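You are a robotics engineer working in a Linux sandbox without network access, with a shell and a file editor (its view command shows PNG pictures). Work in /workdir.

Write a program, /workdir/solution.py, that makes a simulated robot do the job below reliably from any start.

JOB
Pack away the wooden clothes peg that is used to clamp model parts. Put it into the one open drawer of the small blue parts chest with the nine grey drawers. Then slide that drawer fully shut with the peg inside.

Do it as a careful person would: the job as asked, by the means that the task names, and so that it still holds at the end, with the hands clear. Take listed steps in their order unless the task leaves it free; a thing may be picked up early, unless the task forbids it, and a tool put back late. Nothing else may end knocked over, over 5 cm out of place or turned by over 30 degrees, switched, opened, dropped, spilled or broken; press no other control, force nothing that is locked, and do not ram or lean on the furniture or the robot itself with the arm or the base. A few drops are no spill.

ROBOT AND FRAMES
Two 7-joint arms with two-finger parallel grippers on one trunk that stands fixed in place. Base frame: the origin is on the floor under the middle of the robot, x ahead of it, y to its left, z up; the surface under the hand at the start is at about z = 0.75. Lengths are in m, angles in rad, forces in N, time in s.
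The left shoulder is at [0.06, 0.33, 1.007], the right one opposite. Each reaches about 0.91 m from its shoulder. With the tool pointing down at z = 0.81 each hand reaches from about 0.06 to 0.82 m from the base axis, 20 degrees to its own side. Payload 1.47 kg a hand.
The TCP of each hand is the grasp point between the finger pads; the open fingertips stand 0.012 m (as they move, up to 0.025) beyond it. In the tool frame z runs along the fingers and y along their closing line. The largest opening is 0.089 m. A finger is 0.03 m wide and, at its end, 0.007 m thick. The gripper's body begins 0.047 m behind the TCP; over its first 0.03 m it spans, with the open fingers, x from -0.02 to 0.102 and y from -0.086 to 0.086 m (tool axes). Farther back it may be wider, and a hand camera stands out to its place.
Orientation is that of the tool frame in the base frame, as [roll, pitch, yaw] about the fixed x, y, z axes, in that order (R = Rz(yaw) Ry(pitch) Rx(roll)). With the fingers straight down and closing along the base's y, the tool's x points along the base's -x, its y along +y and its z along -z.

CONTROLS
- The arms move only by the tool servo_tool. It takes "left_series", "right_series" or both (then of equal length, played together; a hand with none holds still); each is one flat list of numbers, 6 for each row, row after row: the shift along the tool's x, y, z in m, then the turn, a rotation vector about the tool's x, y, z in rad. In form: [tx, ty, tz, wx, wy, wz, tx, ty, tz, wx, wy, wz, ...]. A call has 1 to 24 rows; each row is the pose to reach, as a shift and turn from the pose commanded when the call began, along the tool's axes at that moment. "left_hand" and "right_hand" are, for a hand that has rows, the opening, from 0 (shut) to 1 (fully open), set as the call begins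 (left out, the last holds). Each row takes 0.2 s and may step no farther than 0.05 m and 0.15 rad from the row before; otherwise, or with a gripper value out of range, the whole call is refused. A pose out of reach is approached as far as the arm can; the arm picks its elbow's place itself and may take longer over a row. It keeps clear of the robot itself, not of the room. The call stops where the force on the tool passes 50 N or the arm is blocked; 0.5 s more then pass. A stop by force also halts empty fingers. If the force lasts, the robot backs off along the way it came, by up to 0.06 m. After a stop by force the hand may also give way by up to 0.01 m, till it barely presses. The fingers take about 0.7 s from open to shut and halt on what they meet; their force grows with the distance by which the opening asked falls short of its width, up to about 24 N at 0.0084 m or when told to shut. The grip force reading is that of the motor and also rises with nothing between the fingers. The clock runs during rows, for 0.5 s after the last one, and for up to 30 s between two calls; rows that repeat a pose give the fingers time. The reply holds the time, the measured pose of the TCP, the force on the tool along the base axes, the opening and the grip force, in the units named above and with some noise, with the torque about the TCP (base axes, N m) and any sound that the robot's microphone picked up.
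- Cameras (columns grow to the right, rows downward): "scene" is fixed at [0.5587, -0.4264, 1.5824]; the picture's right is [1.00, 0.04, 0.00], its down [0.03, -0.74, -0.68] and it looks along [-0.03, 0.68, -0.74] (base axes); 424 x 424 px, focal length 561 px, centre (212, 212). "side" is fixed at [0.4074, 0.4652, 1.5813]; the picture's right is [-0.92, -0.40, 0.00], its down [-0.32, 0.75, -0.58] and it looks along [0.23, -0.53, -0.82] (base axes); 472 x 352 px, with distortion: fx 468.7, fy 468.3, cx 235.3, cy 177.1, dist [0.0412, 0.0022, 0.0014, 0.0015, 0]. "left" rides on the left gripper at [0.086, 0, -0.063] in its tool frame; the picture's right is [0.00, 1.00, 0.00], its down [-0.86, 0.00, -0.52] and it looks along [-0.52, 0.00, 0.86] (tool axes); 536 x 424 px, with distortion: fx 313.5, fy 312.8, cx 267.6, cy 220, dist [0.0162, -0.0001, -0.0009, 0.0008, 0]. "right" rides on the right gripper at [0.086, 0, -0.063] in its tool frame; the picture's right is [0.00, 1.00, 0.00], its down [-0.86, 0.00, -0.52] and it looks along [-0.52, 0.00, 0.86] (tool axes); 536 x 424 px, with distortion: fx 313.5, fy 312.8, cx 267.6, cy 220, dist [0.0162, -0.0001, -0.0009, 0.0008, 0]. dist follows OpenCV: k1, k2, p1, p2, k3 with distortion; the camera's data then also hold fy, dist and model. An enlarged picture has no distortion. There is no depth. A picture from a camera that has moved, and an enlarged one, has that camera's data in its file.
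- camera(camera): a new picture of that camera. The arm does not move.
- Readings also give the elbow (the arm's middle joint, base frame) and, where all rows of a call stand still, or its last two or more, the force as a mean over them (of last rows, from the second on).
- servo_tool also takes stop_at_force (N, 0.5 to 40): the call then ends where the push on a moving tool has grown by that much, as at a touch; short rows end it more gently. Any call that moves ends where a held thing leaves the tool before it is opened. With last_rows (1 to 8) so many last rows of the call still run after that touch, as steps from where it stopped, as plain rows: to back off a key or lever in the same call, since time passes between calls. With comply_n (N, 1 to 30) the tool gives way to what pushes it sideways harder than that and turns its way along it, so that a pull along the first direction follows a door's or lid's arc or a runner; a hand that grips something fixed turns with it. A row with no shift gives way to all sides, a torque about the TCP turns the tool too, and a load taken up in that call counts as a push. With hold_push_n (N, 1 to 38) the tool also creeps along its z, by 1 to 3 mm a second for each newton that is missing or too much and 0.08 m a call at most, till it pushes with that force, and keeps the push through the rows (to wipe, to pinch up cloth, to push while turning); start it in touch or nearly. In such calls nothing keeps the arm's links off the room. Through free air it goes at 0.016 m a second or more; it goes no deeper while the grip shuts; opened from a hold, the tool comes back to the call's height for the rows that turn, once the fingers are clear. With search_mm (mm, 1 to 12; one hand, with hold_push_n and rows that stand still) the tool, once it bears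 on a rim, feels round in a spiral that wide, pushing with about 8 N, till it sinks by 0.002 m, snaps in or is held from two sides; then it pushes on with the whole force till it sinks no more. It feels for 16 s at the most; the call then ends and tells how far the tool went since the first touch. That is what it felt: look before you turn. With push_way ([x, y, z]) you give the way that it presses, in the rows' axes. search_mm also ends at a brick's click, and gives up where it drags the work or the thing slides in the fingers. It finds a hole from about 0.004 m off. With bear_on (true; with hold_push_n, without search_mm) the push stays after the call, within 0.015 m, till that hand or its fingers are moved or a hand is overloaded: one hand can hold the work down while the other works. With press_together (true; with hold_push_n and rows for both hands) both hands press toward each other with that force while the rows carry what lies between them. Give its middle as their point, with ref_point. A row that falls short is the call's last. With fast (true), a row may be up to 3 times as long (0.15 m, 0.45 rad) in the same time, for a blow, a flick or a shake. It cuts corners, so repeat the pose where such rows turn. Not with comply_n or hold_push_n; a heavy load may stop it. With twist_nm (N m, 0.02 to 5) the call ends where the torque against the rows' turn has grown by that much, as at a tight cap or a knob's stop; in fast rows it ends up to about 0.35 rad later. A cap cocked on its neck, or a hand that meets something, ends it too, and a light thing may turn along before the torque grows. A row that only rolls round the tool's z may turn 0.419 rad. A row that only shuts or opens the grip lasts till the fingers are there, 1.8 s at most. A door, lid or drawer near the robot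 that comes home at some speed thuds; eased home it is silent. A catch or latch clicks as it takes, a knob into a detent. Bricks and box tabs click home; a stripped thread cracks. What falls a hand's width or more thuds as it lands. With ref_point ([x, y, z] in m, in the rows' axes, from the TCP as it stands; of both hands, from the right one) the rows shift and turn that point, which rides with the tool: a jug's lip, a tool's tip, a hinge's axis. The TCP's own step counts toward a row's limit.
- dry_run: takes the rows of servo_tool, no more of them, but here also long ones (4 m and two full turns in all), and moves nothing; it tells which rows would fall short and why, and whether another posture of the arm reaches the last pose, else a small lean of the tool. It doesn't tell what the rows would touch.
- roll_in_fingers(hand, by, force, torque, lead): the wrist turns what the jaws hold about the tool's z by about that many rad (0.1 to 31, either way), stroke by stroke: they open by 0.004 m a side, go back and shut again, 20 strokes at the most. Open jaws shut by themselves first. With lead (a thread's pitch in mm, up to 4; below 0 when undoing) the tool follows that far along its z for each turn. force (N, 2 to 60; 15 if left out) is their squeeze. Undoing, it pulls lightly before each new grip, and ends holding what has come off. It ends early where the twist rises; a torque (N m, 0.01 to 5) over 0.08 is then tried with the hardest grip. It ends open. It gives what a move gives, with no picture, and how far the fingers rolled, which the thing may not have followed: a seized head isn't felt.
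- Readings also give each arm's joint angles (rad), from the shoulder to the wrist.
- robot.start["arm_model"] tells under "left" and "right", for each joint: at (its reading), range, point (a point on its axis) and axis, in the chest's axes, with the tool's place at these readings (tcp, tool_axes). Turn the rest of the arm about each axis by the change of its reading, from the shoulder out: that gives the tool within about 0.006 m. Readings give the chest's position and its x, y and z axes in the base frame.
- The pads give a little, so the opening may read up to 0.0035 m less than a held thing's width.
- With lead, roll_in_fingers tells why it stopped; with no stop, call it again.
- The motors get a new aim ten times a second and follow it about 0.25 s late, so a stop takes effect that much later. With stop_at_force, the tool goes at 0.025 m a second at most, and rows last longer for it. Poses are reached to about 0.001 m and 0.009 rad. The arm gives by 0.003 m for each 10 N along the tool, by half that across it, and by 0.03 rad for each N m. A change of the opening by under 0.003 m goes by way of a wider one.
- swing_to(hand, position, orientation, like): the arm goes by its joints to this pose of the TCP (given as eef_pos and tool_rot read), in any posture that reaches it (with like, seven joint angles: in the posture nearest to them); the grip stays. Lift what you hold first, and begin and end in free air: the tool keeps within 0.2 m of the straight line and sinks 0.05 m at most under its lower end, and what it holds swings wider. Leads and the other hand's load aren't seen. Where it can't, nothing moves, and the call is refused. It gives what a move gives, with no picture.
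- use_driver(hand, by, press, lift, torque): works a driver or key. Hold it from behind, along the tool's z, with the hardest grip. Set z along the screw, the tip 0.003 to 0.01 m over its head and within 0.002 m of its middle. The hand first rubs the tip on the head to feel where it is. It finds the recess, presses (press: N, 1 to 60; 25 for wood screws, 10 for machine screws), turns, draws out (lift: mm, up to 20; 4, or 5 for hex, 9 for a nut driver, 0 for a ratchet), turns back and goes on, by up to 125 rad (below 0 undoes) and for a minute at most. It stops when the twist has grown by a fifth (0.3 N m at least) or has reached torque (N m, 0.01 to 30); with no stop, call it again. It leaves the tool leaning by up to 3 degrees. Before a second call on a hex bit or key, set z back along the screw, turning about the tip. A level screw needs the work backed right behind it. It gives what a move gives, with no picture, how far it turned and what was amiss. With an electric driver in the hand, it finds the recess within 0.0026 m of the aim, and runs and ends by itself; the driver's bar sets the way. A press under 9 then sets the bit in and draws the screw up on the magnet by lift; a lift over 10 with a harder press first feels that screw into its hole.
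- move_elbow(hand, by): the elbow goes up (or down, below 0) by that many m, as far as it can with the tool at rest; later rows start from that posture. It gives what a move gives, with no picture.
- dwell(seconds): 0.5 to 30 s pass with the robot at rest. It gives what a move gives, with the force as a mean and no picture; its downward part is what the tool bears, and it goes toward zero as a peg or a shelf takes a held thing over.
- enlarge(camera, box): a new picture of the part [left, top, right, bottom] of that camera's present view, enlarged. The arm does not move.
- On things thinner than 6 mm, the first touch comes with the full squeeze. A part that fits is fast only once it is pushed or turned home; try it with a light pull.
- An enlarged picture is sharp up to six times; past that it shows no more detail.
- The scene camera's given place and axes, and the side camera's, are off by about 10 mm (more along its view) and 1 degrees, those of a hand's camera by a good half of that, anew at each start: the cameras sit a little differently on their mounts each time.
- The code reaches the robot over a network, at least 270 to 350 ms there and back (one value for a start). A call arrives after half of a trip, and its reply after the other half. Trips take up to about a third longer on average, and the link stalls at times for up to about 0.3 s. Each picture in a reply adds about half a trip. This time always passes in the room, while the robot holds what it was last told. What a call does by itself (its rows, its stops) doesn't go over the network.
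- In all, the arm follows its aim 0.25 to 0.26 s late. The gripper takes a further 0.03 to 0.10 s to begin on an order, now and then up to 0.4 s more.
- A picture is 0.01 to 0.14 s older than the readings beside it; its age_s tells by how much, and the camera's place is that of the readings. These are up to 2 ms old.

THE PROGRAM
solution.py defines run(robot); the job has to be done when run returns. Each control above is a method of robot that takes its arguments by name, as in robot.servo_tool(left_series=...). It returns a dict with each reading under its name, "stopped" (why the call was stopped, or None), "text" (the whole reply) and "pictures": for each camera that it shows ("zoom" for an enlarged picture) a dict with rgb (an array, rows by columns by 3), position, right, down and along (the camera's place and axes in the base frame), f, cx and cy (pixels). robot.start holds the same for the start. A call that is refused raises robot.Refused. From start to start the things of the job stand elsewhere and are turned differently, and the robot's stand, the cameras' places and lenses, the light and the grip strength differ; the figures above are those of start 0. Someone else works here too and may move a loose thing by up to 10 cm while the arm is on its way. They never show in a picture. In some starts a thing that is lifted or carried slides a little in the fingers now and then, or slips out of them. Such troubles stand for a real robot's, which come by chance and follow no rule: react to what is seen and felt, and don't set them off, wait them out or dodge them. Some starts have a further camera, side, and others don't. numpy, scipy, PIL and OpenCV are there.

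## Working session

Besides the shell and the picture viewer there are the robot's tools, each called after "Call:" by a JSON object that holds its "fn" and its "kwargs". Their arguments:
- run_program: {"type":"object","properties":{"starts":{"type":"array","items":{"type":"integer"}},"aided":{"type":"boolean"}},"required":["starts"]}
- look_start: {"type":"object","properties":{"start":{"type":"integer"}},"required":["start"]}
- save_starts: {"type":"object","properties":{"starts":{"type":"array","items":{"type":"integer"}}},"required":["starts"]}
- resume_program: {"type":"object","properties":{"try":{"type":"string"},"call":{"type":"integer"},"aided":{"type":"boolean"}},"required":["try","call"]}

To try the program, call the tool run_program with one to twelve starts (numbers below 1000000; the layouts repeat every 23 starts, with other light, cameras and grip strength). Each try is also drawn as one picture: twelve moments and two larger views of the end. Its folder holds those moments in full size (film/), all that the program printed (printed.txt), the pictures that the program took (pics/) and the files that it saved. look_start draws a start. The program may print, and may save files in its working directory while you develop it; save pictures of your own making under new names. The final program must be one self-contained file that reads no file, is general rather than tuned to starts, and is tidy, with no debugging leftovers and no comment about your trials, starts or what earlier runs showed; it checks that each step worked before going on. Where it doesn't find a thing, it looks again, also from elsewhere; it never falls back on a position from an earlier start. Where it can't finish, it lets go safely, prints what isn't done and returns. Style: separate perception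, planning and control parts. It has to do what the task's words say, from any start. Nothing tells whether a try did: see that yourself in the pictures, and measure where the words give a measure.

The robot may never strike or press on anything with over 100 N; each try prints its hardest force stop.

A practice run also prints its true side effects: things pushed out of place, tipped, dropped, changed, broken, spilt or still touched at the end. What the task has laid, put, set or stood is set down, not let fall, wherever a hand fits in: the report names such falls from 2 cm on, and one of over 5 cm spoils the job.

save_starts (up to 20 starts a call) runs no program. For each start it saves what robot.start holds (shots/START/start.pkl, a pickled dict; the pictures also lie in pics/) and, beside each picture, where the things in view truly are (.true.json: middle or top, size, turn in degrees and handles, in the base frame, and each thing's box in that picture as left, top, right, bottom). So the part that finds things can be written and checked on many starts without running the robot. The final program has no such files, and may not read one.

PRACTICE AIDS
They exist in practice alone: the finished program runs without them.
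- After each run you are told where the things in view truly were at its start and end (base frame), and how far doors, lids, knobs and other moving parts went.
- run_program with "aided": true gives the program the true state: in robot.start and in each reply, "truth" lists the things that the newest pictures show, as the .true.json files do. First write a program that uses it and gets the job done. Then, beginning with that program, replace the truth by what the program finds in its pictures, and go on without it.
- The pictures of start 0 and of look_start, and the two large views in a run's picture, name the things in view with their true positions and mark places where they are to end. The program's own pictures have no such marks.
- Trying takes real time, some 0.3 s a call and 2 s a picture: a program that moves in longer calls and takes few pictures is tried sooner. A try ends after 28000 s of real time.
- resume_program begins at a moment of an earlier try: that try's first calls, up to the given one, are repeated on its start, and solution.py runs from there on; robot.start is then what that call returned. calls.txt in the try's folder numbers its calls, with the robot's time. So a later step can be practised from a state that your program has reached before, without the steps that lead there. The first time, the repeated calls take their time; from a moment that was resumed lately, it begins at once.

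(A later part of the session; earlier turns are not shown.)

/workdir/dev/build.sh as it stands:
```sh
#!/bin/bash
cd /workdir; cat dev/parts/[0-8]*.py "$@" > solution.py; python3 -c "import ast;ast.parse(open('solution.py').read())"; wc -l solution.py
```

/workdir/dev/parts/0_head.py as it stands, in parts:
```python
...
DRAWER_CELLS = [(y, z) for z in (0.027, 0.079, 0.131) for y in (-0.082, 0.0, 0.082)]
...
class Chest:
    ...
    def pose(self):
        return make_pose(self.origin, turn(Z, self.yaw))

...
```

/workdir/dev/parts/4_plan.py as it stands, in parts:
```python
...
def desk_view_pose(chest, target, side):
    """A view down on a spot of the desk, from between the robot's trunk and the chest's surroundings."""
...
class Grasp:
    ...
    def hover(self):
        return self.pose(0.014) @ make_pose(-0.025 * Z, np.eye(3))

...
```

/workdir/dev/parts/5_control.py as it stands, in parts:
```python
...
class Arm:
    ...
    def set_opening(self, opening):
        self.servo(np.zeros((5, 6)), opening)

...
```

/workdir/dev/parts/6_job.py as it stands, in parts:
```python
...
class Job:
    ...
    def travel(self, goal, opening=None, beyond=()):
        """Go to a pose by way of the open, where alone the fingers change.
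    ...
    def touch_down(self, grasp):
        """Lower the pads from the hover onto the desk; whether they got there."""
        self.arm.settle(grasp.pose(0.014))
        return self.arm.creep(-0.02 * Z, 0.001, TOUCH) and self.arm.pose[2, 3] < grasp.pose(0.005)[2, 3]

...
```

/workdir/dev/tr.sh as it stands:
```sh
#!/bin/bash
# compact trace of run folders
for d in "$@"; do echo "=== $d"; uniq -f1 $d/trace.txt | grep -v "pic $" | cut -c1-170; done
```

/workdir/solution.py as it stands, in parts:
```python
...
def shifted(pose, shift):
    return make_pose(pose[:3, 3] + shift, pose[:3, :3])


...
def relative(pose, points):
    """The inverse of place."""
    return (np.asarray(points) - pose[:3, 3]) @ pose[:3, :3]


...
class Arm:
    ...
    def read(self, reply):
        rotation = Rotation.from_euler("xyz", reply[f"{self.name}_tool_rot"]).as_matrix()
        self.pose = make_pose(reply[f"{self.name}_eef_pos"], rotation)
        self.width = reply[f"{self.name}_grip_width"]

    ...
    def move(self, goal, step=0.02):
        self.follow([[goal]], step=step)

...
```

Call:
{"fn": "run_program", "kwargs": {"starts": [10,1,2,3,5,6,12,15,19,21], "aided": true}}

```text
start 10: the program ran to its end; ended at 184 s after 113 calls; force stops 0; side effects: none; picture: runs/012_start10/film.png
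truly, at the start (base frame, m): clothes peg middle [0.243, 0.079, 0.755], turned -119.0 degrees; spares drawer middle [0.771, -0.037, 0.873], slid to 0.09 (shut 0.0, open 0.09); spray can middle [0.766, 0.159, 1.299], turned -102.0 degrees; kitchen roll middle [0.787, -0.114, 1.325], turned -77.0 degrees; masking tape middle [0.786, -0.283, 1.222], turned -94.0 degrees; masking tape middle [0.786, -0.283, 1.247], turned -94.0 degrees
truly, at the end (base frame, m): clothes peg middle [0.844, -0.037, 0.868], turned 180.0 degrees; spares drawer middle [0.861, -0.037, 0.873], slid to -0.0 (shut 0.0, open 0.09); kitchen roll middle [0.786, 0.018, 1.325], turned -80.0 degrees; spray can middle [0.766, 0.159, 1.299], turned -102.0 degrees; planks drawer middle [0.861, 0.045, 0.873], slid to 0.0 (shut 0.0, open 0.09); kitchen roll middle [0.787, -0.114, 1.325], turned -77.0 degrees; spare bottle cap middle [0.83, -0.033, 0.825], turned -108.0 degrees; mixing ball tin middle [0.832, 0.045, 0.819], turned -90.0 degrees; shields drawer middle [0.861, 0.127, 0.873], slid to 0.0 (shut 0.0, open 0.09); spare caps drawer middle [0.861, -0.037, 0.821], slid to 0.0 (shut 0.0, open 0.09); cork rock middle [0.83, 0.124, 0.819], turned -102.0 degrees; mixing balls drawer middle [0.861, 0.045, 0.821], slid to 0.0 (shut 0.0, open 0.09); bottle cap middle [0.813, -0.147, 0.814], turned -74.0 degrees; small parts chest middle [0.866, 0.045, 0.83], turned -90.0 degrees; masking tape middle [0.786, -0.283, 1.222], turned -94.0 degrees; bottle cap middle [0.873, -0.146, 0.854], turned -82.0 degrees
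truly, parts that move: spares drawer slides from 0 (shut) to 90 (open) mm: 90 at the start, -0 to 90 on the way, -0 at the end; planks drawer slides from 0 (shut) to 90 (open) mm: 0 at the start, 0 to 0 on the way, 0 at the end; shields drawer slides from 0 (shut) to 90 (open) mm: 0 at the start, 0 to 0 on the way, 0 at the end; mixing balls drawer slides from 0 (shut) to 90 (open) mm: 0 at the start, 0 to 0 on the way, 0 at the end; cork rocks drawer slides from 0 (shut) to 90 (open) mm: 0 at the start, 0 to 0 on the way, 0 at the end; spare caps drawer slides from 0 (shut) to 90 (open) mm: 0 at the start, 0 to 0 on the way, 0 at the end; square bases drawer slides from 0 (shut) to 90 (open) mm: 0 at the start, 0 to 0 on the way, 0 at the end; large bases drawer slides from 0 (shut) to 90 (open) mm: 0 at the start, 0 to 0 on the way, 0 at the end
Trying again: the peg slipped out of the fingers.
Trying again: a move of the left arm stopped: stopped in row 7 (left hand): the held thing left the tool; the commanded pose is now the measured one.
Done: the peg lies in the drawer and the drawer is shut.

start 1: the program ran to its end; ended at 108 s after 56 calls; force stops 0; side effects: none; picture: runs/012_start1/film.png
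truly, at the start (base frame, m): clothes peg middle [0.542, -0.118, 0.755], turned -28.0 degrees; spares drawer middle [0.771, 0.013, 0.873], slid to 0.09 (shut 0.0, open 0.09); masking tape middle [0.786, -0.233, 1.222], turned -94.0 degrees; masking tape middle [0.786, -0.233, 1.247], turned -94.0 degrees; masking tape middle [0.786, -0.233, 1.272], turned -95.0 degrees; kitchen roll middle [0.787, -0.064, 1.325], turned -77.0 degrees
truly, at the end (base frame, m): clothes peg middle [0.846, 0.013, 0.868], turned 0.0 degrees; spares drawer middle [0.861, 0.013, 0.873], slid to -0.0 (shut 0.0, open 0.09); kitchen roll middle [0.786, 0.068, 1.325], turned -80.0 degrees; planks drawer middle [0.861, 0.095, 0.873], slid to 0.0 (shut 0.0, open 0.09); kitchen roll middle [0.787, -0.064, 1.325], turned -77.0 degrees; spare bottle cap middle [0.83, 0.017, 0.825], turned -108.0 degrees; mixing ball tin middle [0.832, 0.095, 0.819], turned -90.0 degrees; shields drawer middle [0.861, 0.177, 0.873], slid to 0.0 (shut 0.0, open 0.09); palette lid middle [0.35, -0.65, 0.756], turned -90.0 degrees; cork rock middle [0.83, 0.174, 0.819], turned -102.0 degrees; spare caps drawer middle [0.861, 0.013, 0.821], slid to 0.0 (shut 0.0, open 0.09); mixing balls drawer middle [0.861, 0.095, 0.821], slid to 0.0 (shut 0.0, open 0.09); bottle cap middle [0.813, -0.097, 0.814], turned -74.0 degrees; small parts chest middle [0.866, 0.095, 0.83], turned -90.0 degrees; masking tape middle [0.786, -0.233, 1.222], turned -94.0 degrees; bottle cap middle [0.873, -0.096, 0.854], turned -82.0 degrees
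truly, parts that move: spares drawer slides from 0 (shut) to 90 (open) mm: 90 at the start, -0 to 90 on the way, -0 at the end; planks drawer slides from 0 (shut) to 90 (open) mm: 0 at the start, 0 to 0 on the way, 0 at the end; shields drawer slides from 0 (shut) to 90 (open) mm: 0 at the start, 0 to 0 on the way, 0 at the end; mixing balls drawer slides from 0 (shut) to 90 (open) mm: 0 at the start, 0 to 0 on the way, 0 at the end; cork rocks drawer slides from 0 (shut) to 90 (open) mm: 0 at the start, 0 to 0 on the way, 0 at the end; spare caps drawer slides from 0 (shut) to 90 (open) mm: 0 at the start, 0 to 0 on the way, 0 at the end; large bases drawer slides from 0 (shut) to 90 (open) mm: 0 at the start, 0 to 0 on the way, 0 at the end; small bases drawer slides from 0 (shut) to 90 (open) mm: 0 at the start, 0 to 0 on the way, 0 at the end
Done: the peg lies in the drawer and the drawer is shut.

start 2: the program ran to its end; ended at 110 s after 56 calls; force stops 0; side effects: none; picture: runs/012_start2/film.png
truly, at the start (base frame, m): clothes peg middle [0.307, 0.1, 0.755], turned -50.0 degrees; spares drawer middle [0.821, -0.037, 0.873], slid to 0.09 (shut 0.0, open 0.09)
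truly, at the end (base frame, m): clothes peg middle [0.899, -0.039, 0.868], turned 0.0 degrees; spares drawer middle [0.911, -0.037, 0.873], slid to -0.0 (shut 0.0, open 0.09); masking tape middle [0.836, -0.283, 1.222], turned -94.0 degrees; kitchen roll middle [0.837, -0.114, 1.325], turned -77.0 degrees; kitchen roll middle [0.836, 0.018, 1.325], turned -80.0 degrees; masking tape middle [0.836, -0.283, 1.247], turned -94.0 degrees; masking tape middle [0.836, -0.283, 1.272], turned -95.0 degrees; bottle cap middle [0.863, -0.147, 0.814], turned -74.0 degrees; model tower middle [0.705, -0.245, 0.788], turned -90.0 degrees; planks drawer middle [0.911, 0.045, 0.873], slid to 0.0 (shut 0.0, open 0.09); bottle cap middle [0.923, -0.146, 0.854], turned -82.0 degrees; bottle cap middle [0.863, -0.194, 0.814], turned -71.0 degrees; spray can middle [0.816, 0.159, 1.299], turned -102.0 degrees; spare caps drawer middle [0.911, -0.037, 0.821], slid to 0.0 (shut 0.0, open 0.09); mixing ball tin middle [0.882, 0.045, 0.819], turned -90.0 degrees; bottle cap middle [0.923, -0.195, 0.854], turned -68.0 degrees
truly, parts that move: spares drawer slides from 0 (shut) to 90 (open) mm: 90 at the start, -0 to 90 on the way, -0 at the end; planks drawer slides from 0 (shut) to 90 (open) mm: 0 at the start, 0 to 0 on the way, 0 at the end; shields drawer slides from 0 (shut) to 90 (open) mm: 0 at the start, 0 to 0 on the way, 0 at the end; mixing balls drawer slides from 0 (shut) to 90 (open) mm: 0 at the start, 0 to 0 on the way, 0 at the end; spare caps drawer slides from 0 (shut) to 90 (open) mm: 0 at the start, 0 to 0 on the way, 0 at the end; cork rocks drawer slides from 0 (shut) to 90 (open) mm: 0 at the start, 0 to 0 on the way, 0 at the end; large bases drawer slides from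 0 (shut) to 90 (open) mm: 0 at the start, 0 to 0 on the way, 0 at the end; small bases drawer slides from 0 (shut) to 90 (open) mm: 0 at the start, 0 to 0 on the way, 0 at the end
Done: the peg lies in the drawer and the drawer is shut.

start 3: the program ran to its end; ended at 111 s after 56 calls; force stops 0; side effects: none; picture: runs/012_start3/film.png
truly, at the start (base frame, m): clothes peg middle [0.272, 0.14, 0.755], turned 38.0 degrees; spares drawer middle [0.771, 0.063, 0.873], slid to 0.09 (shut 0.0, open 0.09); masking tape middle [0.786, -0.183, 1.222], turned -94.0 degrees; masking tape middle [0.786, -0.183, 1.247], turned -94.0 degrees; masking tape middle [0.786, -0.183, 1.272], turned -95.0 degrees
truly, at the end (base frame, m): clothes peg middle [0.848, 0.063, 0.868], turned 0.0 degrees; spares drawer middle [0.861, 0.063, 0.873], slid to -0.0 (shut 0.0, open 0.09); kitchen roll middle [0.786, 0.118, 1.325], turned -80.0 degrees; spray can middle [0.766, 0.259, 1.299], turned -102.0 degrees; planks drawer middle [0.861, 0.145, 0.873], slid to 0.0 (shut 0.0, open 0.09); palette lid middle [0.35, -0.6, 0.756], turned -90.0 degrees; kitchen roll middle [0.787, -0.014, 1.325], turned -77.0 degrees; spare bottle cap middle [0.83, 0.067, 0.825], turned -108.0 degrees; mixing ball tin middle [0.832, 0.145, 0.819], turned -90.0 degrees; shields drawer middle [0.861, 0.227, 0.873], slid to 0.0 (shut 0.0, open 0.09); spare caps drawer middle [0.861, 0.063, 0.821], slid to 0.0 (shut 0.0, open 0.09); mixing balls drawer middle [0.861, 0.145, 0.821], slid to 0.0 (shut 0.0, open 0.09); cork rock middle [0.83, 0.224, 0.819], turned -102.0 degrees; bottle cap middle [0.813, -0.047, 0.814], turned -74.0 degrees; small parts chest middle [0.866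, 0.145, 0.83], turned -90.0 degrees; masking tape middle [0.786, -0.183, 1.222], turned -94.0 degrees
truly, parts that move: spares drawer slides from 0 (shut) to 90 (open) mm: 90 at the start, -0 to 90 on the way, -0 at the end; planks drawer slides from 0 (shut) to 90 (open) mm: 0 at the start, 0 to 0 on the way, 0 at the end; shields drawer slides from 0 (shut) to 90 (open) mm: 0 at the start, 0 to 0 on the way, 0 at the end; mixing balls drawer slides from 0 (shut) to 90 (open) mm: 0 at the start, 0 to 0 on the way, 0 at the end; spare caps drawer slides from 0 (shut) to 90 (open) mm: 0 at the start, 0 to 0 on the way, 0 at the end; cork rocks drawer slides from 0 (shut) to 90 (open) mm: 0 at the start, 0 to 0 on the way, 0 at the end; square bases drawer slides from 0 (shut) to 90 (open) mm: 0 at the start, 0 to 0 on the way, 0 at the end; large bases drawer slides from 0 (shut) to 90 (open) mm: 0 at the start, 0 to 0 on the way, 0 at the end
Done: the peg lies in the drawer and the drawer is shut.

start 5: the program ran to its end; ended at 126 s after 69 calls; force stops 0; side effects: none; picture: runs/012_start5/film.png
truly, at the start (base frame, m): clothes peg middle [0.282, 0.085, 0.755], turned -135.0 degrees; spares drawer middle [0.771, 0.063, 0.873], slid to 0.09 (shut 0.0, open 0.09); masking tape middle [0.786, -0.183, 1.222], turned -94.0 degrees; masking tape middle [0.786, -0.183, 1.247], turned -94.0 degrees; masking tape middle [0.786, -0.183, 1.272], turned -95.0 degrees; spray can middle [0.766, 0.259, 1.299], turned -102.0 degrees
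truly, at the end (base frame, m): clothes peg middle [0.848, 0.064, 0.868], turned 179.0 degrees; spares drawer middle [0.861, 0.063, 0.873], slid to -0.0 (shut 0.0, open 0.09); kitchen roll middle [0.786, 0.118, 1.325], turned -80.0 degrees; spray can middle [0.766, 0.259, 1.299], turned -102.0 degrees; palette lid middle [0.35, -0.6, 0.756], turned -90.0 degrees; planks drawer middle [0.861, 0.145, 0.873], slid to 0.0 (shut 0.0, open 0.09); kitchen roll middle [0.787, -0.014, 1.325], turned -77.0 degrees; mixing ball tin middle [0.832, 0.145, 0.819], turned -90.0 degrees; shields drawer middle [0.861, 0.227, 0.873], slid to 0.0 (shut 0.0, open 0.09); spare caps drawer middle [0.861, 0.063, 0.821], slid to 0.0 (shut 0.0, open 0.09); mixing balls drawer middle [0.861, 0.145, 0.821], slid to 0.0 (shut 0.0, open 0.09); cork rock middle [0.83, 0.224, 0.819], turned -102.0 degrees; bottle cap middle [0.813, -0.047, 0.814], turned -74.0 degrees; masking tape middle [0.786, -0.183, 1.222], turned -94.0 degrees; small parts chest middle [0.866, 0.145, 0.83], turned -90.0 degrees; bottle cap middle [0.873, -0.046, 0.854], turned -82.0 degrees
truly, parts that move: spares drawer slides from 0 (shut) to 90 (open) mm: 90 at the start, -0 to 90 on the way, -0 at the end; planks drawer slides from 0 (shut) to 90 (open) mm: 0 at the start, 0 to 0 on the way, 0 at the end; shields drawer slides from 0 (shut) to 90 (open) mm: 0 at the start, 0 to 0 on the way, 0 at the end; mixing balls drawer slides from 0 (shut) to 90 (open) mm: 0 at the start, 0 to 0 on the way, 0 at the end; cork rocks drawer slides from 0 (shut) to 90 (open) mm: 0 at the start, 0 to 0 on the way, 0 at the end; spare caps drawer slides from 0 (shut) to 90 (open) mm: 0 at the start, 0 to 0 on the way, 0 at the end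; square bases drawer slides from 0 (shut) to 90 (open) mm: 0 at the start, 0 to 0 on the way, 0 at the end; large bases drawer slides from 0 (shut) to 90 (open) mm: 0 at the start, 0 to 0 on the way, 0 at the end
Trying again: the peg no longer shows where it was.
Done: the peg lies in the drawer and the drawer is shut.

start 6: the program ran to its end; ended at 131 s after 69 calls; force stops 0; side effects: none; picture: runs/012_start6/film.png
truly, at the start (base frame, m): clothes peg middle [0.283, -0.092, 0.755], turned 119.0 degrees; spares drawer middle [0.771, 0.013, 0.873], slid to 0.09 (shut 0.0, open 0.09); spray can middle [0.766, 0.209, 1.299], turned -102.0 degrees; masking tape middle [0.786, -0.233, 1.222], turned -94.0 degrees; masking tape middle [0.786, -0.233, 1.247], turned -94.0 degrees; masking tape middle [0.786, -0.233, 1.272], turned -95.0 degrees; lid middle [0.766, 0.209, 1.383], turned -102.0 degrees; kitchen roll middle [0.786, 0.068, 1.325], turned -80.0 degrees
truly, at the end (base frame, m): clothes peg middle [0.848, 0.013, 0.868], turned 0.0 degrees; spares drawer middle [0.861, 0.013, 0.873], slid to -0.0 (shut 0.0, open 0.09); spray can middle [0.766, 0.209, 1.299], turned -102.0 degrees; kitchen roll middle [0.786, 0.068, 1.325], turned -80.0 degrees; planks drawer middle [0.861, 0.095, 0.873], slid to 0.0 (shut 0.0, open 0.09); kitchen roll middle [0.787, -0.064, 1.325], turned -77.0 degrees; spare bottle cap middle [0.831, 0.016, 0.825], turned -108.0 degrees; mixing ball tin middle [0.832, 0.095, 0.819], turned -90.0 degrees; shields drawer middle [0.861, 0.177, 0.873], slid to 0.0 (shut 0.0, open 0.09); palette lid middle [0.35, -0.65, 0.756], turned -90.0 degrees; cork rock middle [0.83, 0.174, 0.819], turned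 -102.0 degrees; mixing balls drawer middle [0.861, 0.095, 0.821], slid to 0.0 (shut 0.0, open 0.09); spare caps drawer middle [0.861, 0.013, 0.821], slid to 0.0 (shut 0.0, open 0.09); small parts chest middle [0.866, 0.095, 0.83], turned -90.0 degrees; bottle cap middle [0.813, -0.097, 0.814], turned -74.0 degrees; masking tape middle [0.786, -0.233, 1.222], turned -94.0 degrees
truly, parts that move: spares drawer slides from 0 (shut) to 90 (open) mm: 90 at the start, -0 to 90 on the way, -0 at the end; planks drawer slides from 0 (shut) to 90 (open) mm: 0 at the start, 0 to 0 on the way, 0 at the end; shields drawer slides from 0 (shut) to 90 (open) mm: 0 at the start, 0 to 0 on the way, 0 at the end; mixing balls drawer slides from 0 (shut) to 90 (open) mm: 0 at the start, 0 to 0 on the way, 0 at the end; cork rocks drawer slides from 0 (shut) to 90 (open) mm: 0 at the start, 0 to 0 on the way, 0 at the end; spare caps drawer slides from 0 (shut) to 90 (open) mm: 0 at the start, 0 to 0 on the way, 0 at the end; large bases drawer slides from 0 (shut) to 90 (open) mm: 0 at the start, 0 to 0 on the way, 0 at the end; small bases drawer slides from 0 (shut) to 90 (open) mm: 0 at the start, 0 to 0 on the way, 0 at the end
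Trying again: the peg no longer shows where it was.
Done: the peg lies in the drawer and the drawer is shut.

start 12: the program ran to its end; ended at 123 s after 70 calls; force stops 0; side effects: none; picture: runs/012_start12/film.png
truly, at the start (base frame, m): clothes peg middle [0.393, 0.162, 0.755], turned -142.0 degrees; spares drawer middle [0.771, 0.063, 0.873], slid to 0.09 (shut 0.0, open 0.09); masking tape middle [0.786, -0.183, 1.222], turned -94.0 degrees; masking tape middle [0.786, -0.183, 1.247], turned -94.0 degrees; masking tape middle [0.786, -0.183, 1.272], turned -95.0 degrees; spray can middle [0.766, 0.259, 1.299], turned -102.0 degrees
truly, at the end (base frame, m): clothes peg middle [0.847, 0.062, 0.868], turned -180.0 degrees; spares drawer middle [0.861, 0.063, 0.873], slid to -0.0 (shut 0.0, open 0.09); kitchen roll middle [0.786, 0.118, 1.325], turned -80.0 degrees; spray can middle [0.766, 0.259, 1.299], turned -102.0 degrees; planks drawer middle [0.861, 0.145, 0.873], slid to 0.0 (shut 0.0, open 0.09); palette lid middle [0.35, -0.6, 0.756], turned -90.0 degrees; kitchen roll middle [0.787, -0.014, 1.325], turned -77.0 degrees; mixing ball tin middle [0.832, 0.145, 0.819], turned -90.0 degrees; shields drawer middle [0.861, 0.227, 0.873], slid to 0.0 (shut 0.0, open 0.09); cork rock middle [0.83, 0.224, 0.819], turned -102.0 degrees; mixing balls drawer middle [0.861, 0.145, 0.821], slid to 0.0 (shut 0.0, open 0.09); spare caps drawer middle [0.861, 0.063, 0.821], slid to 0.0 (shut 0.0, open 0.09); bottle cap middle [0.813, -0.047, 0.814], turned -74.0 degrees; small parts chest middle [0.866, 0.145, 0.83], turned -90.0 degrees; masking tape middle [0.786, -0.183, 1.222], turned -94.0 degrees; bottle cap middle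 [0.873, -0.046, 0.854], turned -82.0 degrees
truly, parts that move: spares drawer slides from 0 (shut) to 90 (open) mm: 90 at the start, -0 to 90 on the way, -0 at the end; planks drawer slides from 0 (shut) to 90 (open) mm: 0 at the start, 0 to 0 on the way, 0 at the end; shields drawer slides from 0 (shut) to 90 (open) mm: 0 at the start, 0 to 0 on the way, 0 at the end; mixing balls drawer slides from 0 (shut) to 90 (open) mm: 0 at the start, 0 to 0 on the way, 0 at the end; spare caps drawer slides from 0 (shut) to 90 (open) mm: 0 at the start, 0 to 0 on the way, 0 at the end; cork rocks drawer slides from 0 (shut) to 90 (open) mm: 0 at the start, 0 to 0 on the way, 0 at the end; large bases drawer slides from 0 (shut) to 90 (open) mm: 0 at the start, 0 to 0 on the way, 0 at the end; square bases drawer slides from 0 (shut) to 90 (open) mm: 0 at the start, 0 to 0 on the way, 0 at the end
Trying again: the peg no longer shows where it was.
Done: the peg lies in the drawer and the drawer is shut.

start 15: the program ran to its end; ended at 179 s after 110 calls; force stops 0; side effects: none; picture: runs/012_start15/film.png
truly, at the start (base frame, m): clothes peg middle [0.345, -0.066, 0.755], turned 98.0 degrees; spares drawer middle [0.771, 0.013, 0.873], slid to 0.09 (shut 0.0, open 0.09); spray can middle [0.766, 0.209, 1.299], turned -102.0 degrees; masking tape middle [0.786, -0.233, 1.222], turned -94.0 degrees; masking tape middle [0.786, -0.233, 1.247], turned -94.0 degrees
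truly, at the end (base frame, m): clothes peg middle [0.585, 0.014, 0.755], turned 169.0 degrees; spares drawer middle [0.771, 0.013, 0.873], slid to 0.09 (shut 0.0, open 0.09); model tower middle [0.655, -0.195, 0.788], turned -90.0 degrees; model altar middle [0.565, -0.21, 0.766], turned -118.0 degrees; bottle cap middle [0.813, -0.097, 0.814], turned -74.0 degrees; mixing ball tin middle [0.832, 0.095, 0.819], turned -90.0 degrees; sun yellow paint bottle middle [0.813, -0.097, 0.79], turned -74.0 degrees; spare caps drawer middle [0.861, 0.013, 0.821], slid to 0.0 (shut 0.0, open 0.09); bottle cap middle [0.813, -0.144, 0.814], turned -71.0 degrees; planks drawer middle [0.861, 0.095, 0.873], slid to 0.0 (shut 0.0, open 0.09); deep blue paint bottle middle [0.813, -0.144, 0.79], turned -71.0 degrees; mixing balls drawer middle [0.861, 0.095, 0.821], slid to 0.0 (shut 0.0, open 0.09); square bases drawer middle [0.861, 0.013, 0.769], slid to 0.0 (shut 0.0, open 0.09); large bases drawer middle [0.861, 0.095, 0.769], slid to 0.0 (shut 0.0, open 0.09); small parts chest middle [0.866, 0.095, 0.83], turned -90.0 degrees; bottle cap middle [0.873, -0.096, 0.854], turned -82.0 degrees
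truly, parts that move: spares drawer slides from 0 (shut) to 90 (open) mm: 90 at the start, 90 to 90 on the way, 90 at the end; planks drawer slides from 0 (shut) to 90 (open) mm: 0 at the start, 0 to 0 on the way, 0 at the end; shields drawer slides from 0 (shut) to 90 (open) mm: 0 at the start, 0 to 0 on the way, 0 at the end; spare caps drawer slides from 0 (shut) to 90 (open) mm: 0 at the start, 0 to 0 on the way, 0 at the end; mixing balls drawer slides from 0 (shut) to 90 (open) mm: 0 at the start, 0 to 0 on the way, 0 at the end; cork rocks drawer slides from 0 (shut) to 90 (open) mm: 0 at the start, 0 to 0 on the way, 0 at the end; large bases drawer slides from 0 (shut) to 90 (open) mm: 0 at the start, 0 to 0 on the way, 0 at the end; square bases drawer slides from 0 (shut) to 90 (open) mm: 0 at the start, 0 to 0 on the way, 0 at the end
Trying again: a move of the right arm stopped: stopped in row 9 (right hand): the held thing left the tool; the commanded pose is now the measured one.
Trying again: a move of the right arm stopped: stopped in row 15 (right hand): the held thing left the tool; the commanded pose is now the measured one.
Trying again: the peg no longer shows where it was.
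Trying again: a move of the right arm stopped: stopped in row 8 (right hand): the held thing left the tool; the commanded pose is now the measured one.
Trying again: the fingers didn't get the peg.
Not done: the peg isn't in the drawer and the drawer isn't shut, as a move of the right arm stopped: stopped in row 1 (right hand): the held thing left the tool; the commanded pose is now the measured one.

start 19: the program ran to its end; ended at 108 s after 55 calls; force stops 0; side effects: none; picture: runs/012_start19/film.png
truly, at the start (base frame, m): clothes peg middle [0.306, 0.07, 0.755], turned -139.0 degrees; spares drawer middle [0.771, 0.013, 0.873], slid to 0.09 (shut 0.0, open 0.09); masking tape middle [0.786, -0.233, 1.222], turned -94.0 degrees; spray can middle [0.766, 0.209, 1.299], turned -102.0 degrees; masking tape middle [0.786, -0.233, 1.247], turned -94.0 degrees; masking tape middle [0.786, -0.233, 1.272], turned -95.0 degrees; kitchen roll middle [0.787, -0.064, 1.325], turned -77.0 degrees
truly, at the end (base frame, m): clothes peg middle [0.849, 0.013, 0.868], turned -180.0 degrees; spares drawer middle [0.861, 0.013, 0.873], slid to -0.0 (shut 0.0, open 0.09); kitchen roll middle [0.786, 0.068, 1.325], turned -80.0 degrees; spray can middle [0.766, 0.209, 1.299], turned -102.0 degrees; planks drawer middle [0.861, 0.095, 0.873], slid to 0.0 (shut 0.0, open 0.09); kitchen roll middle [0.787, -0.064, 1.325], turned -77.0 degrees; spare bottle cap middle [0.83, 0.017, 0.825], turned -108.0 degrees; mixing ball tin middle [0.832, 0.095, 0.819], turned -90.0 degrees; palette lid middle [0.35, -0.65, 0.756], turned -90.0 degrees; shields drawer middle [0.861, 0.177, 0.873], slid to 0.0 (shut 0.0, open 0.09); cork rock middle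 [0.83, 0.174, 0.819], turned -102.0 degrees; spare caps drawer middle [0.861, 0.013, 0.821], slid to 0.0 (shut 0.0, open 0.09); mixing balls drawer middle [0.861, 0.095, 0.821], slid to 0.0 (shut 0.0, open 0.09); bottle cap middle [0.813, -0.097, 0.814], turned -74.0 degrees; masking tape middle [0.786, -0.233, 1.222], turned -94.0 degrees; small parts chest middle [0.866, 0.095, 0.83], turned -90.0 degrees
truly, parts that move: spares drawer slides from 0 (shut) to 90 (open) mm: 90 at the start, -0 to 90 on the way, -0 at the end; planks drawer slides from 0 (shut) to 90 (open) mm: 0 at the start, 0 to 0 on the way, 0 at the end; shields drawer slides from 0 (shut) to 90 (open) mm: 0 at the start, 0 to 0 on the way, 0 at the end; mixing balls drawer slides from 0 (shut) to 90 (open) mm: 0 at the start, 0 to 0 on the way, 0 at the end; cork rocks drawer slides from 0 (shut) to 90 (open) mm: 0 at the start, 0 to 0 on the way, 0 at the end; spare caps drawer slides from 0 (shut) to 90 (open) mm: 0 at the start, 0 to 0 on the way, 0 at the end; large bases drawer slides from 0 (shut) to 90 (open) mm: 0 at the start, 0 to 0 on the way, 0 at the end; small bases drawer slides from 0 (shut) to 90 (open) mm: 0 at the start, 0 to 0 on the way, 0 at the end
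Done: the peg lies in the drawer and the drawer is shut.

start 21: the program ran to its end; ended at 100 s after 55 calls; force stops 0; side effects: none; picture: runs/012_start21/film.png
truly, at the start (base frame, m): clothes peg middle [0.663, 0.037, 0.755], turned 124.0 degrees; spares drawer middle [0.771, -0.037, 0.873], slid to 0.09 (shut 0.0, open 0.09)
truly, at the end (base frame, m): clothes peg middle [0.846, -0.038, 0.868], turned 180.0 degrees; spares drawer middle [0.861, -0.037, 0.873], slid to -0.0 (shut 0.0, open 0.09); masking tape middle [0.786, -0.283, 1.222], turned -94.0 degrees; kitchen roll middle [0.787, -0.114, 1.325], turned -77.0 degrees; masking tape middle [0.786, -0.283, 1.247], turned -94.0 degrees; kitchen roll middle [0.786, 0.018, 1.325], turned -80.0 degrees; masking tape middle [0.786, -0.283, 1.272], turned -95.0 degrees; spare bottle cap middle [0.83, -0.033, 0.825], turned -108.0 degrees; bottle cap middle [0.813, -0.147, 0.814], turned -74.0 degrees; model tower middle [0.655, -0.245, 0.788], turned -90.0 degrees; planks drawer middle [0.861, 0.045, 0.873], slid to 0.0 (shut 0.0, open 0.09); bottle cap middle [0.873, -0.146, 0.854], turned -82.0 degrees; bottle cap middle [0.813, -0.194, 0.814], turned -71.0 degrees; spare caps drawer middle [0.861, -0.037, 0.821], slid to 0.0 (shut 0.0, open 0.09); bottle cap middle [0.873, -0.195, 0.854], turned -68.0 degrees; mixing ball tin middle [0.832, 0.045, 0.819], turned -90.0 degrees
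truly, parts that move: spares drawer slides from 0 (shut) to 90 (open) mm: 90 at the start, -0 to 90 on the way, -0 at the end; planks drawer slides from 0 (shut) to 90 (open) mm: 0 at the start, 0 to 0 on the way, 0 at the end; shields drawer slides from 0 (shut) to 90 (open) mm: 0 at the start, 0 to 0 on the way, -0 at the end; mixing balls drawer slides from 0 (shut) to 90 (open) mm: 0 at the start, 0 to 0 on the way, 0 at the end; spare caps drawer slides from 0 (shut) to 90 (open) mm: 0 at the start, 0 to 0 on the way, 0 at the end; cork rocks drawer slides from 0 (shut) to 90 (open) mm: 0 at the start, 0 to 0 on the way, 0 at the end; large bases drawer slides from 0 (shut) to 90 (open) mm: 0 at the start, 0 to 0 on the way, 0 at the end; small bases drawer slides from 0 (shut) to 90 (open) mm: 0 at the start, 0 to 0 on the way, 0 at the end
Done: the peg lies in the drawer and the drawer is shut.
```

```bash
cd /workdir; dev/tr.sh runs/012_start{15,10}; grep -h -c thud runs/012_start*/trace.txt | tr '\n' ' '; for s in 5 6 12; do grep -B2 "EXC" runs/012_start$s/trace.txt | cut -c1-120;  done
```

```text
=== runs/012_start15
     #4 pic true peg [0.345, -0.066, 0.755] 98.0 tilt 0
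survey_chest() #1-13 t=23 ->  | r chest [0.8009, 0.0951, 0.7502] -0.3 pull 0.0900
     #16 pic true peg [0.345, -0.066, 0.755] 98.0 tilt 0
examine(Peg([0.341, -0.0557],98)) #13-22 t=34 -> Peg([0.3457, -0.0651],98) | r 
approach() #22-24 t=44 -> Grasp(h-67 l35 o0.045 s0.012 off0.000) | r tcp [0.3436, -0.0532, 0.8119] w 0.0453 J7 -0.61 elz 1.28
     #25 pic true peg [0.345, -0.066, 0.755] 98.0 tilt 0
     #29 creep STOP to [0.3445, -0.0636, 0.7778]
touch_down() #25-29 t=52 -> True | r tcp [0.3445, -0.0636, 0.7778] w 0.0453 J7 -0.59 elz 1.27
pick() #24-32 t=58 ->  | r tcp [0.34, -0.0526, 0.8115] w 0.0123 J7 -0.62 elz 1.27
     #34 stop: stopped in row 9 (right hand): the held thing left the tool; the commanded pose is now the
put_in_drawer() #32-34 t=61 -> EXC a move of the right arm stopped: stopped in row 9 (right | r tcp [0.4809, -0.0189, 0.8806] w 0.0002 J7 -1.19 elz 1.28
let_go() #34-34 t=61 ->  | r tcp [0.4809, -0.0189, 0.8806] w 0.0002 J7 -1.19 elz 1.28
     #37 pic true peg [0.406, -0.044, 0.755] 117.0 tilt 0
examine(Peg([0.4809, -0.0189],0)) #34-43 t=68 -> Peg([0.4068, -0.0426],116) | r 
approach() #43-45 t=78 -> Grasp(h-64 l35 o0.034 s0.012 off0.000) | r tcp [0.3988, -0.0301, 0.8112] w 0.0334 J7 -0.69 elz 1.26
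     #46 pic true peg [0.406, -0.044, 0.755] 117.0 tilt 0
     #50 creep STOP to [0.406, -0.042, 0.7788]
touch_down() #46-50 t=86 -> True | r tcp [0.406, -0.042, 0.7788] w 0.0334 J7 -0.68 elz 1.25
pick() #45-53 t=92 ->  | r tcp [0.401, -0.0287, 0.8141] w 0.0123 J7 -0.71 elz 1.25
     #55 stop: stopped in row 15 (right hand): the held thing left the tool; the commanded pose is now th
     #55 heard: thud
put_in_drawer() #53-55 t=96 -> EXC a move of the right arm stopped: stopped in row 15 (righ | r tcp [0.6217, 0.0113, 0.9543] w 0.0000 J7 -1.98 elz 1.26
let_go() #55-55 t=96 ->  | r tcp [0.6217, 0.0113, 0.9543] w 0.0000 J7 -1.98 elz 1.26
     #58 pic true peg [0.565, -0.003, 0.755] 160.0 tilt 0
examine(Peg([0.6217, 0.0113],0)) #55-64 t=104 -> Peg([0.5661, -0.0015],160) | r 
approach() #64-66 t=111 -> Grasp(h-20 l35 o0.034 s0.012 off0.000) | r tcp [0.5488, 0.0003, 0.8156] w 0.0341 J7 -1.28 elz 1.24
     #67 pic true peg [0.565, -0.003, 0.755] 160.0 tilt 0
pick() #66-67 t=111 -> EXC the peg no longer shows where it was | r tcp [0.5488, 0.0003, 0.8156] w 0.0341 J7 -1.28 elz 1.24
let_go() #67-68 t=114 ->  | r tcp [0.5512, 0.0035, 0.8788] w 0.0341 J7 -1.43 elz 1.26
     #71 pic true peg [0.565, -0.003, 0.755] 160.0 tilt 0
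examine(Peg([0.5661, -0.0015],160)) #68-77 t=121 -> Peg([0.5659, -0.0017],160) | r 
approach() #77-79 t=130 -> Grasp(h-20 l35 o0.034 s0.012 off0.000) | r tcp [0.5465, 0.0014, 0.8151] w 0.0336 J7 -1.27 elz 1.24
     #80 pic true peg [0.565, -0.003, 0.755] 160.0 tilt 0
     #84 creep STOP to [0.5652, -0.0012, 0.779]
touch_down() #80-84 t=138 -> True | r tcp [0.5652, -0.0012, 0.779] w 0.0336 J7 -1.22 elz 1.22
pick() #79-87 t=143 ->  | r tcp [0.5523, 0.0045, 0.8129] w 0.0124 J7 -1.28 elz 1.24
     #89 stop: stopped in row 8 (right hand): the held thing left the tool; the commanded pose is now the
     #89 heard: thud
put_in_drawer() #87-89 t=146 -> EXC a move of the right arm stopped: stopped in row 8 (right | r tcp [0.6269, 0.0131, 0.9564] w 0.0000 J7 -2.00 elz 1.26
let_go() #89-89 t=146 ->  | r tcp [0.6269, 0.0131, 0.9564] w 0.0000 J7 -2.00 elz 1.26
     #92 pic true peg [0.591, 0.012, 0.755] 170.0 tilt 0
examine(Peg([0.6269, 0.0131],0)) #89-98 t=154 -> Peg([0.5915, 0.0129],169) | r 
approach() #98-100 t=162 -> Grasp(h-11 l35 o0.034 s0.012 off0.000) | r tcp [0.5758, 0.0127, 0.8147] w 0.0341 J7 -1.40 elz 1.23
     #101 pic true peg [0.591, 0.012, 0.755] 170.0 tilt 0
     #105 creep STOP to [0.5902, 0.0145, 0.7788]
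touch_down() #101-105 t=171 -> True | r tcp [0.5902, 0.0145, 0.7788] w 0.0341 J7 -1.35 elz 1.21
pick() #100-108 t=176 -> EXC the fingers didn't get the peg | r tcp [0.5759, 0.0165, 0.8135] w 0.0000 J7 -1.40 elz 1.23
     #109 stop: stopped in row 1 (right hand): the held thing left the tool; the commanded pose is now the
let_go() #108-109 t=177 -> EXC a move of the right arm stopped: stopped in row 1 (right | r tcp [0.5765, 0.0161, 0.8148] w 0.0000 J7 -1.40 elz 1.23
let_go() #109-110 t=179 ->  | r tcp [0.5757, 0.0133, 0.8769] w 0.0000 J7 -1.55 elz 1.25
=== runs/012_start10
     #4 pic true peg [0.243, 0.079, 0.755] -119.0 tilt 0
survey_chest() #1-13 t=22 ->  | l chest [0.8004, 0.0447, 0.7497] -0.2 pull 0.0905
     #16 pic true peg [0.243, 0.079, 0.755] -119.0 tilt 0
examine(Peg([0.2417, 0.0805],61)) #19-28 t=39 -> Peg([0.2417, 0.0791],62) | l 
approach() #28-30 t=48 -> Grasp(h47 l35 o0.045 s0.012 off0.000) | l tcp [0.2344, 0.0694, 0.8149] w 0.0445 J7 -0.57 elz 1.30
     #31 pic true peg [0.243, 0.079, 0.755] -119.0 tilt 0
     #35 creep STOP to [0.2409, 0.0796, 0.778]
touch_down() #31-35 t=57 -> True | l tcp [0.2409, 0.0796, 0.778] w 0.0447 J7 -0.45 elz 1.29
pick() #30-38 t=62 ->  | l tcp [0.2316, 0.069, 0.8122] w 0.0125 J7 -0.56 elz 1.30
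     #40 heard: thud
put_in_drawer() #38-40 t=67 -> EXC the peg slipped out of the fingers | l tcp [0.625, -0.0368, 0.9541] w 0.0001 J7 -1.91 elz 1.25
let_go() #40-40 t=67 ->  | l tcp [0.625, -0.0368, 0.9541] w 0.0001 J7 -1.91 elz 1.25
     #43 pic true peg [0.596, -0.029, 0.755] 179.0 tilt 0
examine(Peg([0.625, -0.0368],0)) #40-49 t=74 -> Peg([0.5954, -0.0292],-1) | l 
approach() #49-51 t=82 -> Grasp(h-1 l35 o0.034 s0.012 off0.000) | l tcp [0.5829, -0.0287, 0.8107] w 0.0336 J7 -1.48 elz 1.23
     #52 pic true peg [0.596, -0.029, 0.755] 179.0 tilt 0
     #55 creep STOP to [0.593, -0.0298, 0.7791]
touch_down() #52-55 t=90 -> True | l tcp [0.593, -0.0298, 0.7791] w 0.0336 J7 -1.41 elz 1.21
pick() #51-58 t=95 ->  | l tcp [0.5799, -0.0295, 0.8139] w 0.0123 J7 -1.46 elz 1.23
     #61 pic true peg [0.629, -0.037, 0.929] 180.0 tilt 1 in tool [0.0119, 0.0, 0.0219]
     #63 stop: stopped in row 7 (left hand): the held thing left the tool; the commanded pose is now the 
     #63 heard: thud
put_in_drawer() #58-63 t=101 -> EXC a move of the left arm stopped: stopped in row 7 (left h | l tcp [0.7352, -0.0353, 0.952] w 0.0002 J7 -2.14 elz 1.18
let_go() #63-64 t=103 ->  | l tcp [0.6382, -0.0362, 0.9528] w 0.0002 J7 -1.93 elz 1.24
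     #67 pic true peg [0.658, -0.039, 0.755] 159.0 tilt 0
inspect_drawer() #64-67 t=105 ->  | l chest [0.8003, 0.0452, 0.7496] -0.2 pull 0.0900
     #70 pic true peg [0.658, -0.039, 0.755] 159.0 tilt 0
sees_peg_in_drawer() #64-70 t=108 -> False | l 
     #73 pic true peg [0.658, -0.039, 0.755] 159.0 tilt 0
examine(Peg([0.7352, -0.0353],0)) #70-79 t=115 -> Peg([0.6578, -0.0387],159) | l 
approach() #79-81 t=124 -> Grasp(h-21 l35 o0.034 s0.012 off0.000) | l tcp [0.6446, -0.0297, 0.8151] w 0.0334 J7 -2.06 elz 1.20
     #82 pic true peg [0.658, -0.039, 0.755] 159.0 tilt 0
     #85 creep STOP to [0.6576, -0.0397, 0.7788]
touch_down() #82-85 t=132 -> True | l tcp [0.6576, -0.0397, 0.7788] w 0.0334 J7 -2.00 elz 1.17
pick() #81-88 t=137 ->  | l tcp [0.6441, -0.0342, 0.8113] w 0.0125 J7 -2.05 elz 1.20
     #91 pic true peg [0.625, -0.034, 0.929] 180.0 tilt 1 in tool [0.0144, 0.0001, 0.0225]
     #95 creep free to [0.7527, -0.0362, 0.8986]
     #96 creep STOP to [0.7537, -0.0367, 0.8943]
put_in_drawer() #88-98 t=157 ->  | l tcp [0.7556, -0.0363, 0.953] w 0.0220 J7 -2.22 elz 1.16
     #102 pic true peg [0.754, -0.037, 0.868] 180.0 tilt 0
inspect_drawer() #98-102 t=161 ->  | l chest [0.8006, 0.0453, 0.7494] -0.1 pull 0.0900
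sees_peg_in_drawer() #98-102 t=161 -> True | l 
     #107 creep free to [0.7644, -0.0377, 0.8877]
     #108 creep STOP to [0.7719, -0.0376, 0.8872]
     #113 pic true peg [0.844, -0.037, 0.868] 180.0 tilt 0
inspect_drawer() #109-113 t=183 ->  | l chest [0.8005, 0.0449, 0.7497] -0.1 pull 0.0005
slide_drawer(0.0) #102-113 t=183 ->  | l 
0 2 1 2 1 0 0 0 1 0 approach() #22-24 t=43 -> Grasp(h45 l35 o0.034 s0.012 off0.000) | l tcp [0.2696, 0.0729, 0.8118] w 0.0337 J7 -0.63 elz 1
     #25 pic true peg [0.354, 0.111, 0.755] -132.0 tilt 0
pick() #24-25 t=43 -> EXC the peg no longer shows where it was | l tcp [0.2696, 0.0729, 0.8118] w 0.0337 J7 -0.63 elz 1.
approach() #22-24 t=44 -> Grasp(h-61 l35 o0.034 s0.012 off0.000) | l tcp [0.2742, -0.0789, 0.8144] w 0.0344 J7 -1.61 elz
     #25 pic true peg [0.251, -0.147, 0.755] 105.0 tilt 0
pick() #24-25 t=44 -> EXC the peg no longer shows where it was | l tcp [0.2742, -0.0789, 0.8144] w 0.0344 J7 -1.61 elz 1
approach() #22-24 t=41 -> Grasp(h38 l35 o0.034 s0.012 off0.000) | l tcp [0.3821, 0.1516, 0.8132] w 0.0339 J7 -0.86 elz 1
     #25 pic true peg [0.487, 0.134, 0.755] -146.0 tilt 0
pick() #24-25 t=41 -> EXC the peg no longer shows where it was | l tcp [0.3821, 0.1516, 0.8132] w 0.0339 J7 -0.86 elz 1.
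```

```bash
cd /workdir; cat > dev/exp6.py <<'E'

def run(robot):
    arm=Arm(robot,'right')
    def show(tag):
        o=robot.camera(camera='right'); t={t['name']:t for t in o.get('truth',[])}.get('clothes peg')
        d=robot.dwell(seconds=0.5); arm.read(d)
        print(tag,'t %.1f'%d['clock'],'w',d['right_grip_width'],'F',d['right_finger_force'],t and (relative(arm.pose,t['centre']).round(4).tolist(),t['tilt'],t['yaw'],t['centre']))
    show('start')
    for i in range(3):
        robot.dwell(seconds=3); show('still')
    for i in range(8):
        try: arm.move(shifted(arm.pose,np.array([0.02,0,0.01])),step=0.025)
        except Setback as e: print(e)
        show('moved')
        if arm.width<0.005: break
E
cp solution.py dev/last_trace_solution.py; dev/build.sh dev/exp6.py
```

```text
1166 solution.py
```

Call:
{"fn": "resume_program", "kwargs": {"try": "012_start15", "call": 32, "aided": true}}

```text
start 15: the program ran to its end; ended at 85 s after 20 calls; force stops 0; side effects: none; picture: runs/013_start15/film.png
truly, at the start (base frame, m): clothes peg middle [0.345, -0.066, 0.755], turned 98.0 degrees; spares drawer middle [0.771, 0.013, 0.873], slid to 0.09 (shut 0.0, open 0.09); spray can middle [0.766, 0.209, 1.299], turned -102.0 degrees; masking tape middle [0.786, -0.233, 1.222], turned -94.0 degrees; masking tape middle [0.786, -0.233, 1.247], turned -94.0 degrees
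truly, at the end (base frame, m): clothes peg middle [0.405, -0.06, 0.755], turned 112.0 degrees; spares drawer middle [0.771, 0.013, 0.873], slid to 0.09 (shut 0.0, open 0.09); model altar middle [0.565, -0.21, 0.766], turned -118.0 degrees; model tower middle [0.655, -0.195, 0.788], turned -90.0 degrees; model barrel middle [0.528, -0.312, 0.77], turned -90.0 degrees; work mat middle [0.595, -0.29, 0.751], turned -90.0 degrees; model wall middle [0.625, -0.288, 0.77], turned -66.0 degrees; model crate middle [0.55, -0.385, 0.767], turned -78.0 degrees; bottle cap middle [0.813, -0.097, 0.814], turned -74.0 degrees; model pillar middle [0.66, -0.375, 0.779], turned -65.0 degrees; sun yellow paint bottle middle [0.813, -0.097, 0.79], turned -74.0 degrees; bottle cap middle [0.813, -0.144, 0.814], turned -71.0 degrees; deep blue paint bottle middle [0.813, -0.144, 0.79], turned -71.0 degrees; bottle cap middle [0.813, -0.188, 0.814], turned -94.0 degrees; coal black paint bottle middle [0.813, -0.188, 0.79], turned -94.0 degrees
truly, parts that move: spares drawer slides from 0 (shut) to 90 (open) mm: 90 at the start, 90 to 90 on the way, 90 at the end; planks drawer slides from 0 (shut) to 90 (open) mm: 0 at the start, 0 to 0 on the way, 0 at the end; shields drawer slides from 0 (shut) to 90 (open) mm: 0 at the start, 0 to 0 on the way, 0 at the end; spare caps drawer slides from 0 (shut) to 90 (open) mm: 0 at the start, 0 to 0 on the way, 0 at the end; mixing balls drawer slides from 0 (shut) to 90 (open) mm: 0 at the start, 0 to 0 on the way, 0 at the end; cork rocks drawer slides from 0 (shut) to 90 (open) mm: 0 at the start, 0 to 0 on the way, 0 at the end; large bases drawer slides from 0 (shut) to 90 (open) mm: 0 at the start, 0 to 0 on the way, 0 at the end; square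 bases drawer slides from 0 (shut) to 90 (open) mm: 0 at the start, 0 to 0 on the way, 0 at the end
start t 58.6 w 0.0123 F 28.3 ([0.0111, -0.0001, 0.023], 2, 113.0, [0.341, -0.057, 0.786])
still t 64.2 w 0.0123 F 28.1 ([0.0111, -0.0, 0.023], 2, 113.0, [0.341, -0.057, 0.786])
still t 69.9 w 0.0123 F 28.2 ([0.0111, -0.0, 0.023], 2, 113.0, [0.341, -0.057, 0.786])
still t 75.6 w 0.0123 F 27.7 ([0.0111, -0.0, 0.023], 2, 113.0, [0.341, -0.057, 0.786])
moved t 78.7 w 0.0123 F 27.3 ([0.0113, 0.0007, 0.023], 2, 113.0, [0.362, -0.057, 0.796])
moved t 82.0 w 0.0123 F 28.6 ([0.0112, -0.0, 0.0231], 2, 113.0, [0.381, -0.057, 0.805])
moved t 85.0 w 0.0 F 21.2 ([0.0425, 0.0028, 0.0751], 0, 112.0, [0.405, -0.06, 0.755])
```

```bash
cd /workdir; cat > dev/exp6.py <<'E'

LEAN=0
def run(robot):
    job=Job(robot); arm=job.arm=job.arms[1]; job.mount=np.zeros(6)
    job.chest=Chest(np.array([0.801,0.095,0.75]),0.,DRAWER_CELLS[6],0.09)
    def peg():
        o=robot.camera(camera='right'); return {t['name']:t for t in o.get('truth',[])}.get('clothes peg')
    def show(tag):
        t=peg()
        print(tag,'w',arm.width,t and (relative(arm.pose,t['centre']).round(4).tolist(),t['tilt'],t['yaw'],t['centre']))
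    for k in range(4):
        t=peg()
        if t is None:
            job.travel(desk_view_pose(job.chest,arm.pose[:3,3],-1)); t=peg()
        h=(t['yaw']+110)%180-110
        if h>15: h-=180
        g=Grasp(np.r_[t['centre'][:2],0.75],h,LEAN,0.034,0.012,0)
        job.grasp=None
        print(job.travel(g.hover(),0.034)); job.touch_down(g); arm.move(shifted(arm.pose,0.001*Z)); arm.set_opening(0); arm.move(g.hover(),step=0.01); show('lifted')
        for i in range(14):
            try: arm.move(shifted(arm.pose,np.array([0.02 if arm.pose[0,3]<0.56 else 0,0.0 if arm.pose[0,3]<0.56 else 0.02,0.01])),step=0.025)
            except Setback as e: print(e)
            show('moved')
            if arm.width<0.005: break
        else: return
        arm.set_opening(0.034)
E
dev/build.sh dev/exp6.py
```

```text
1177 solution.py
```

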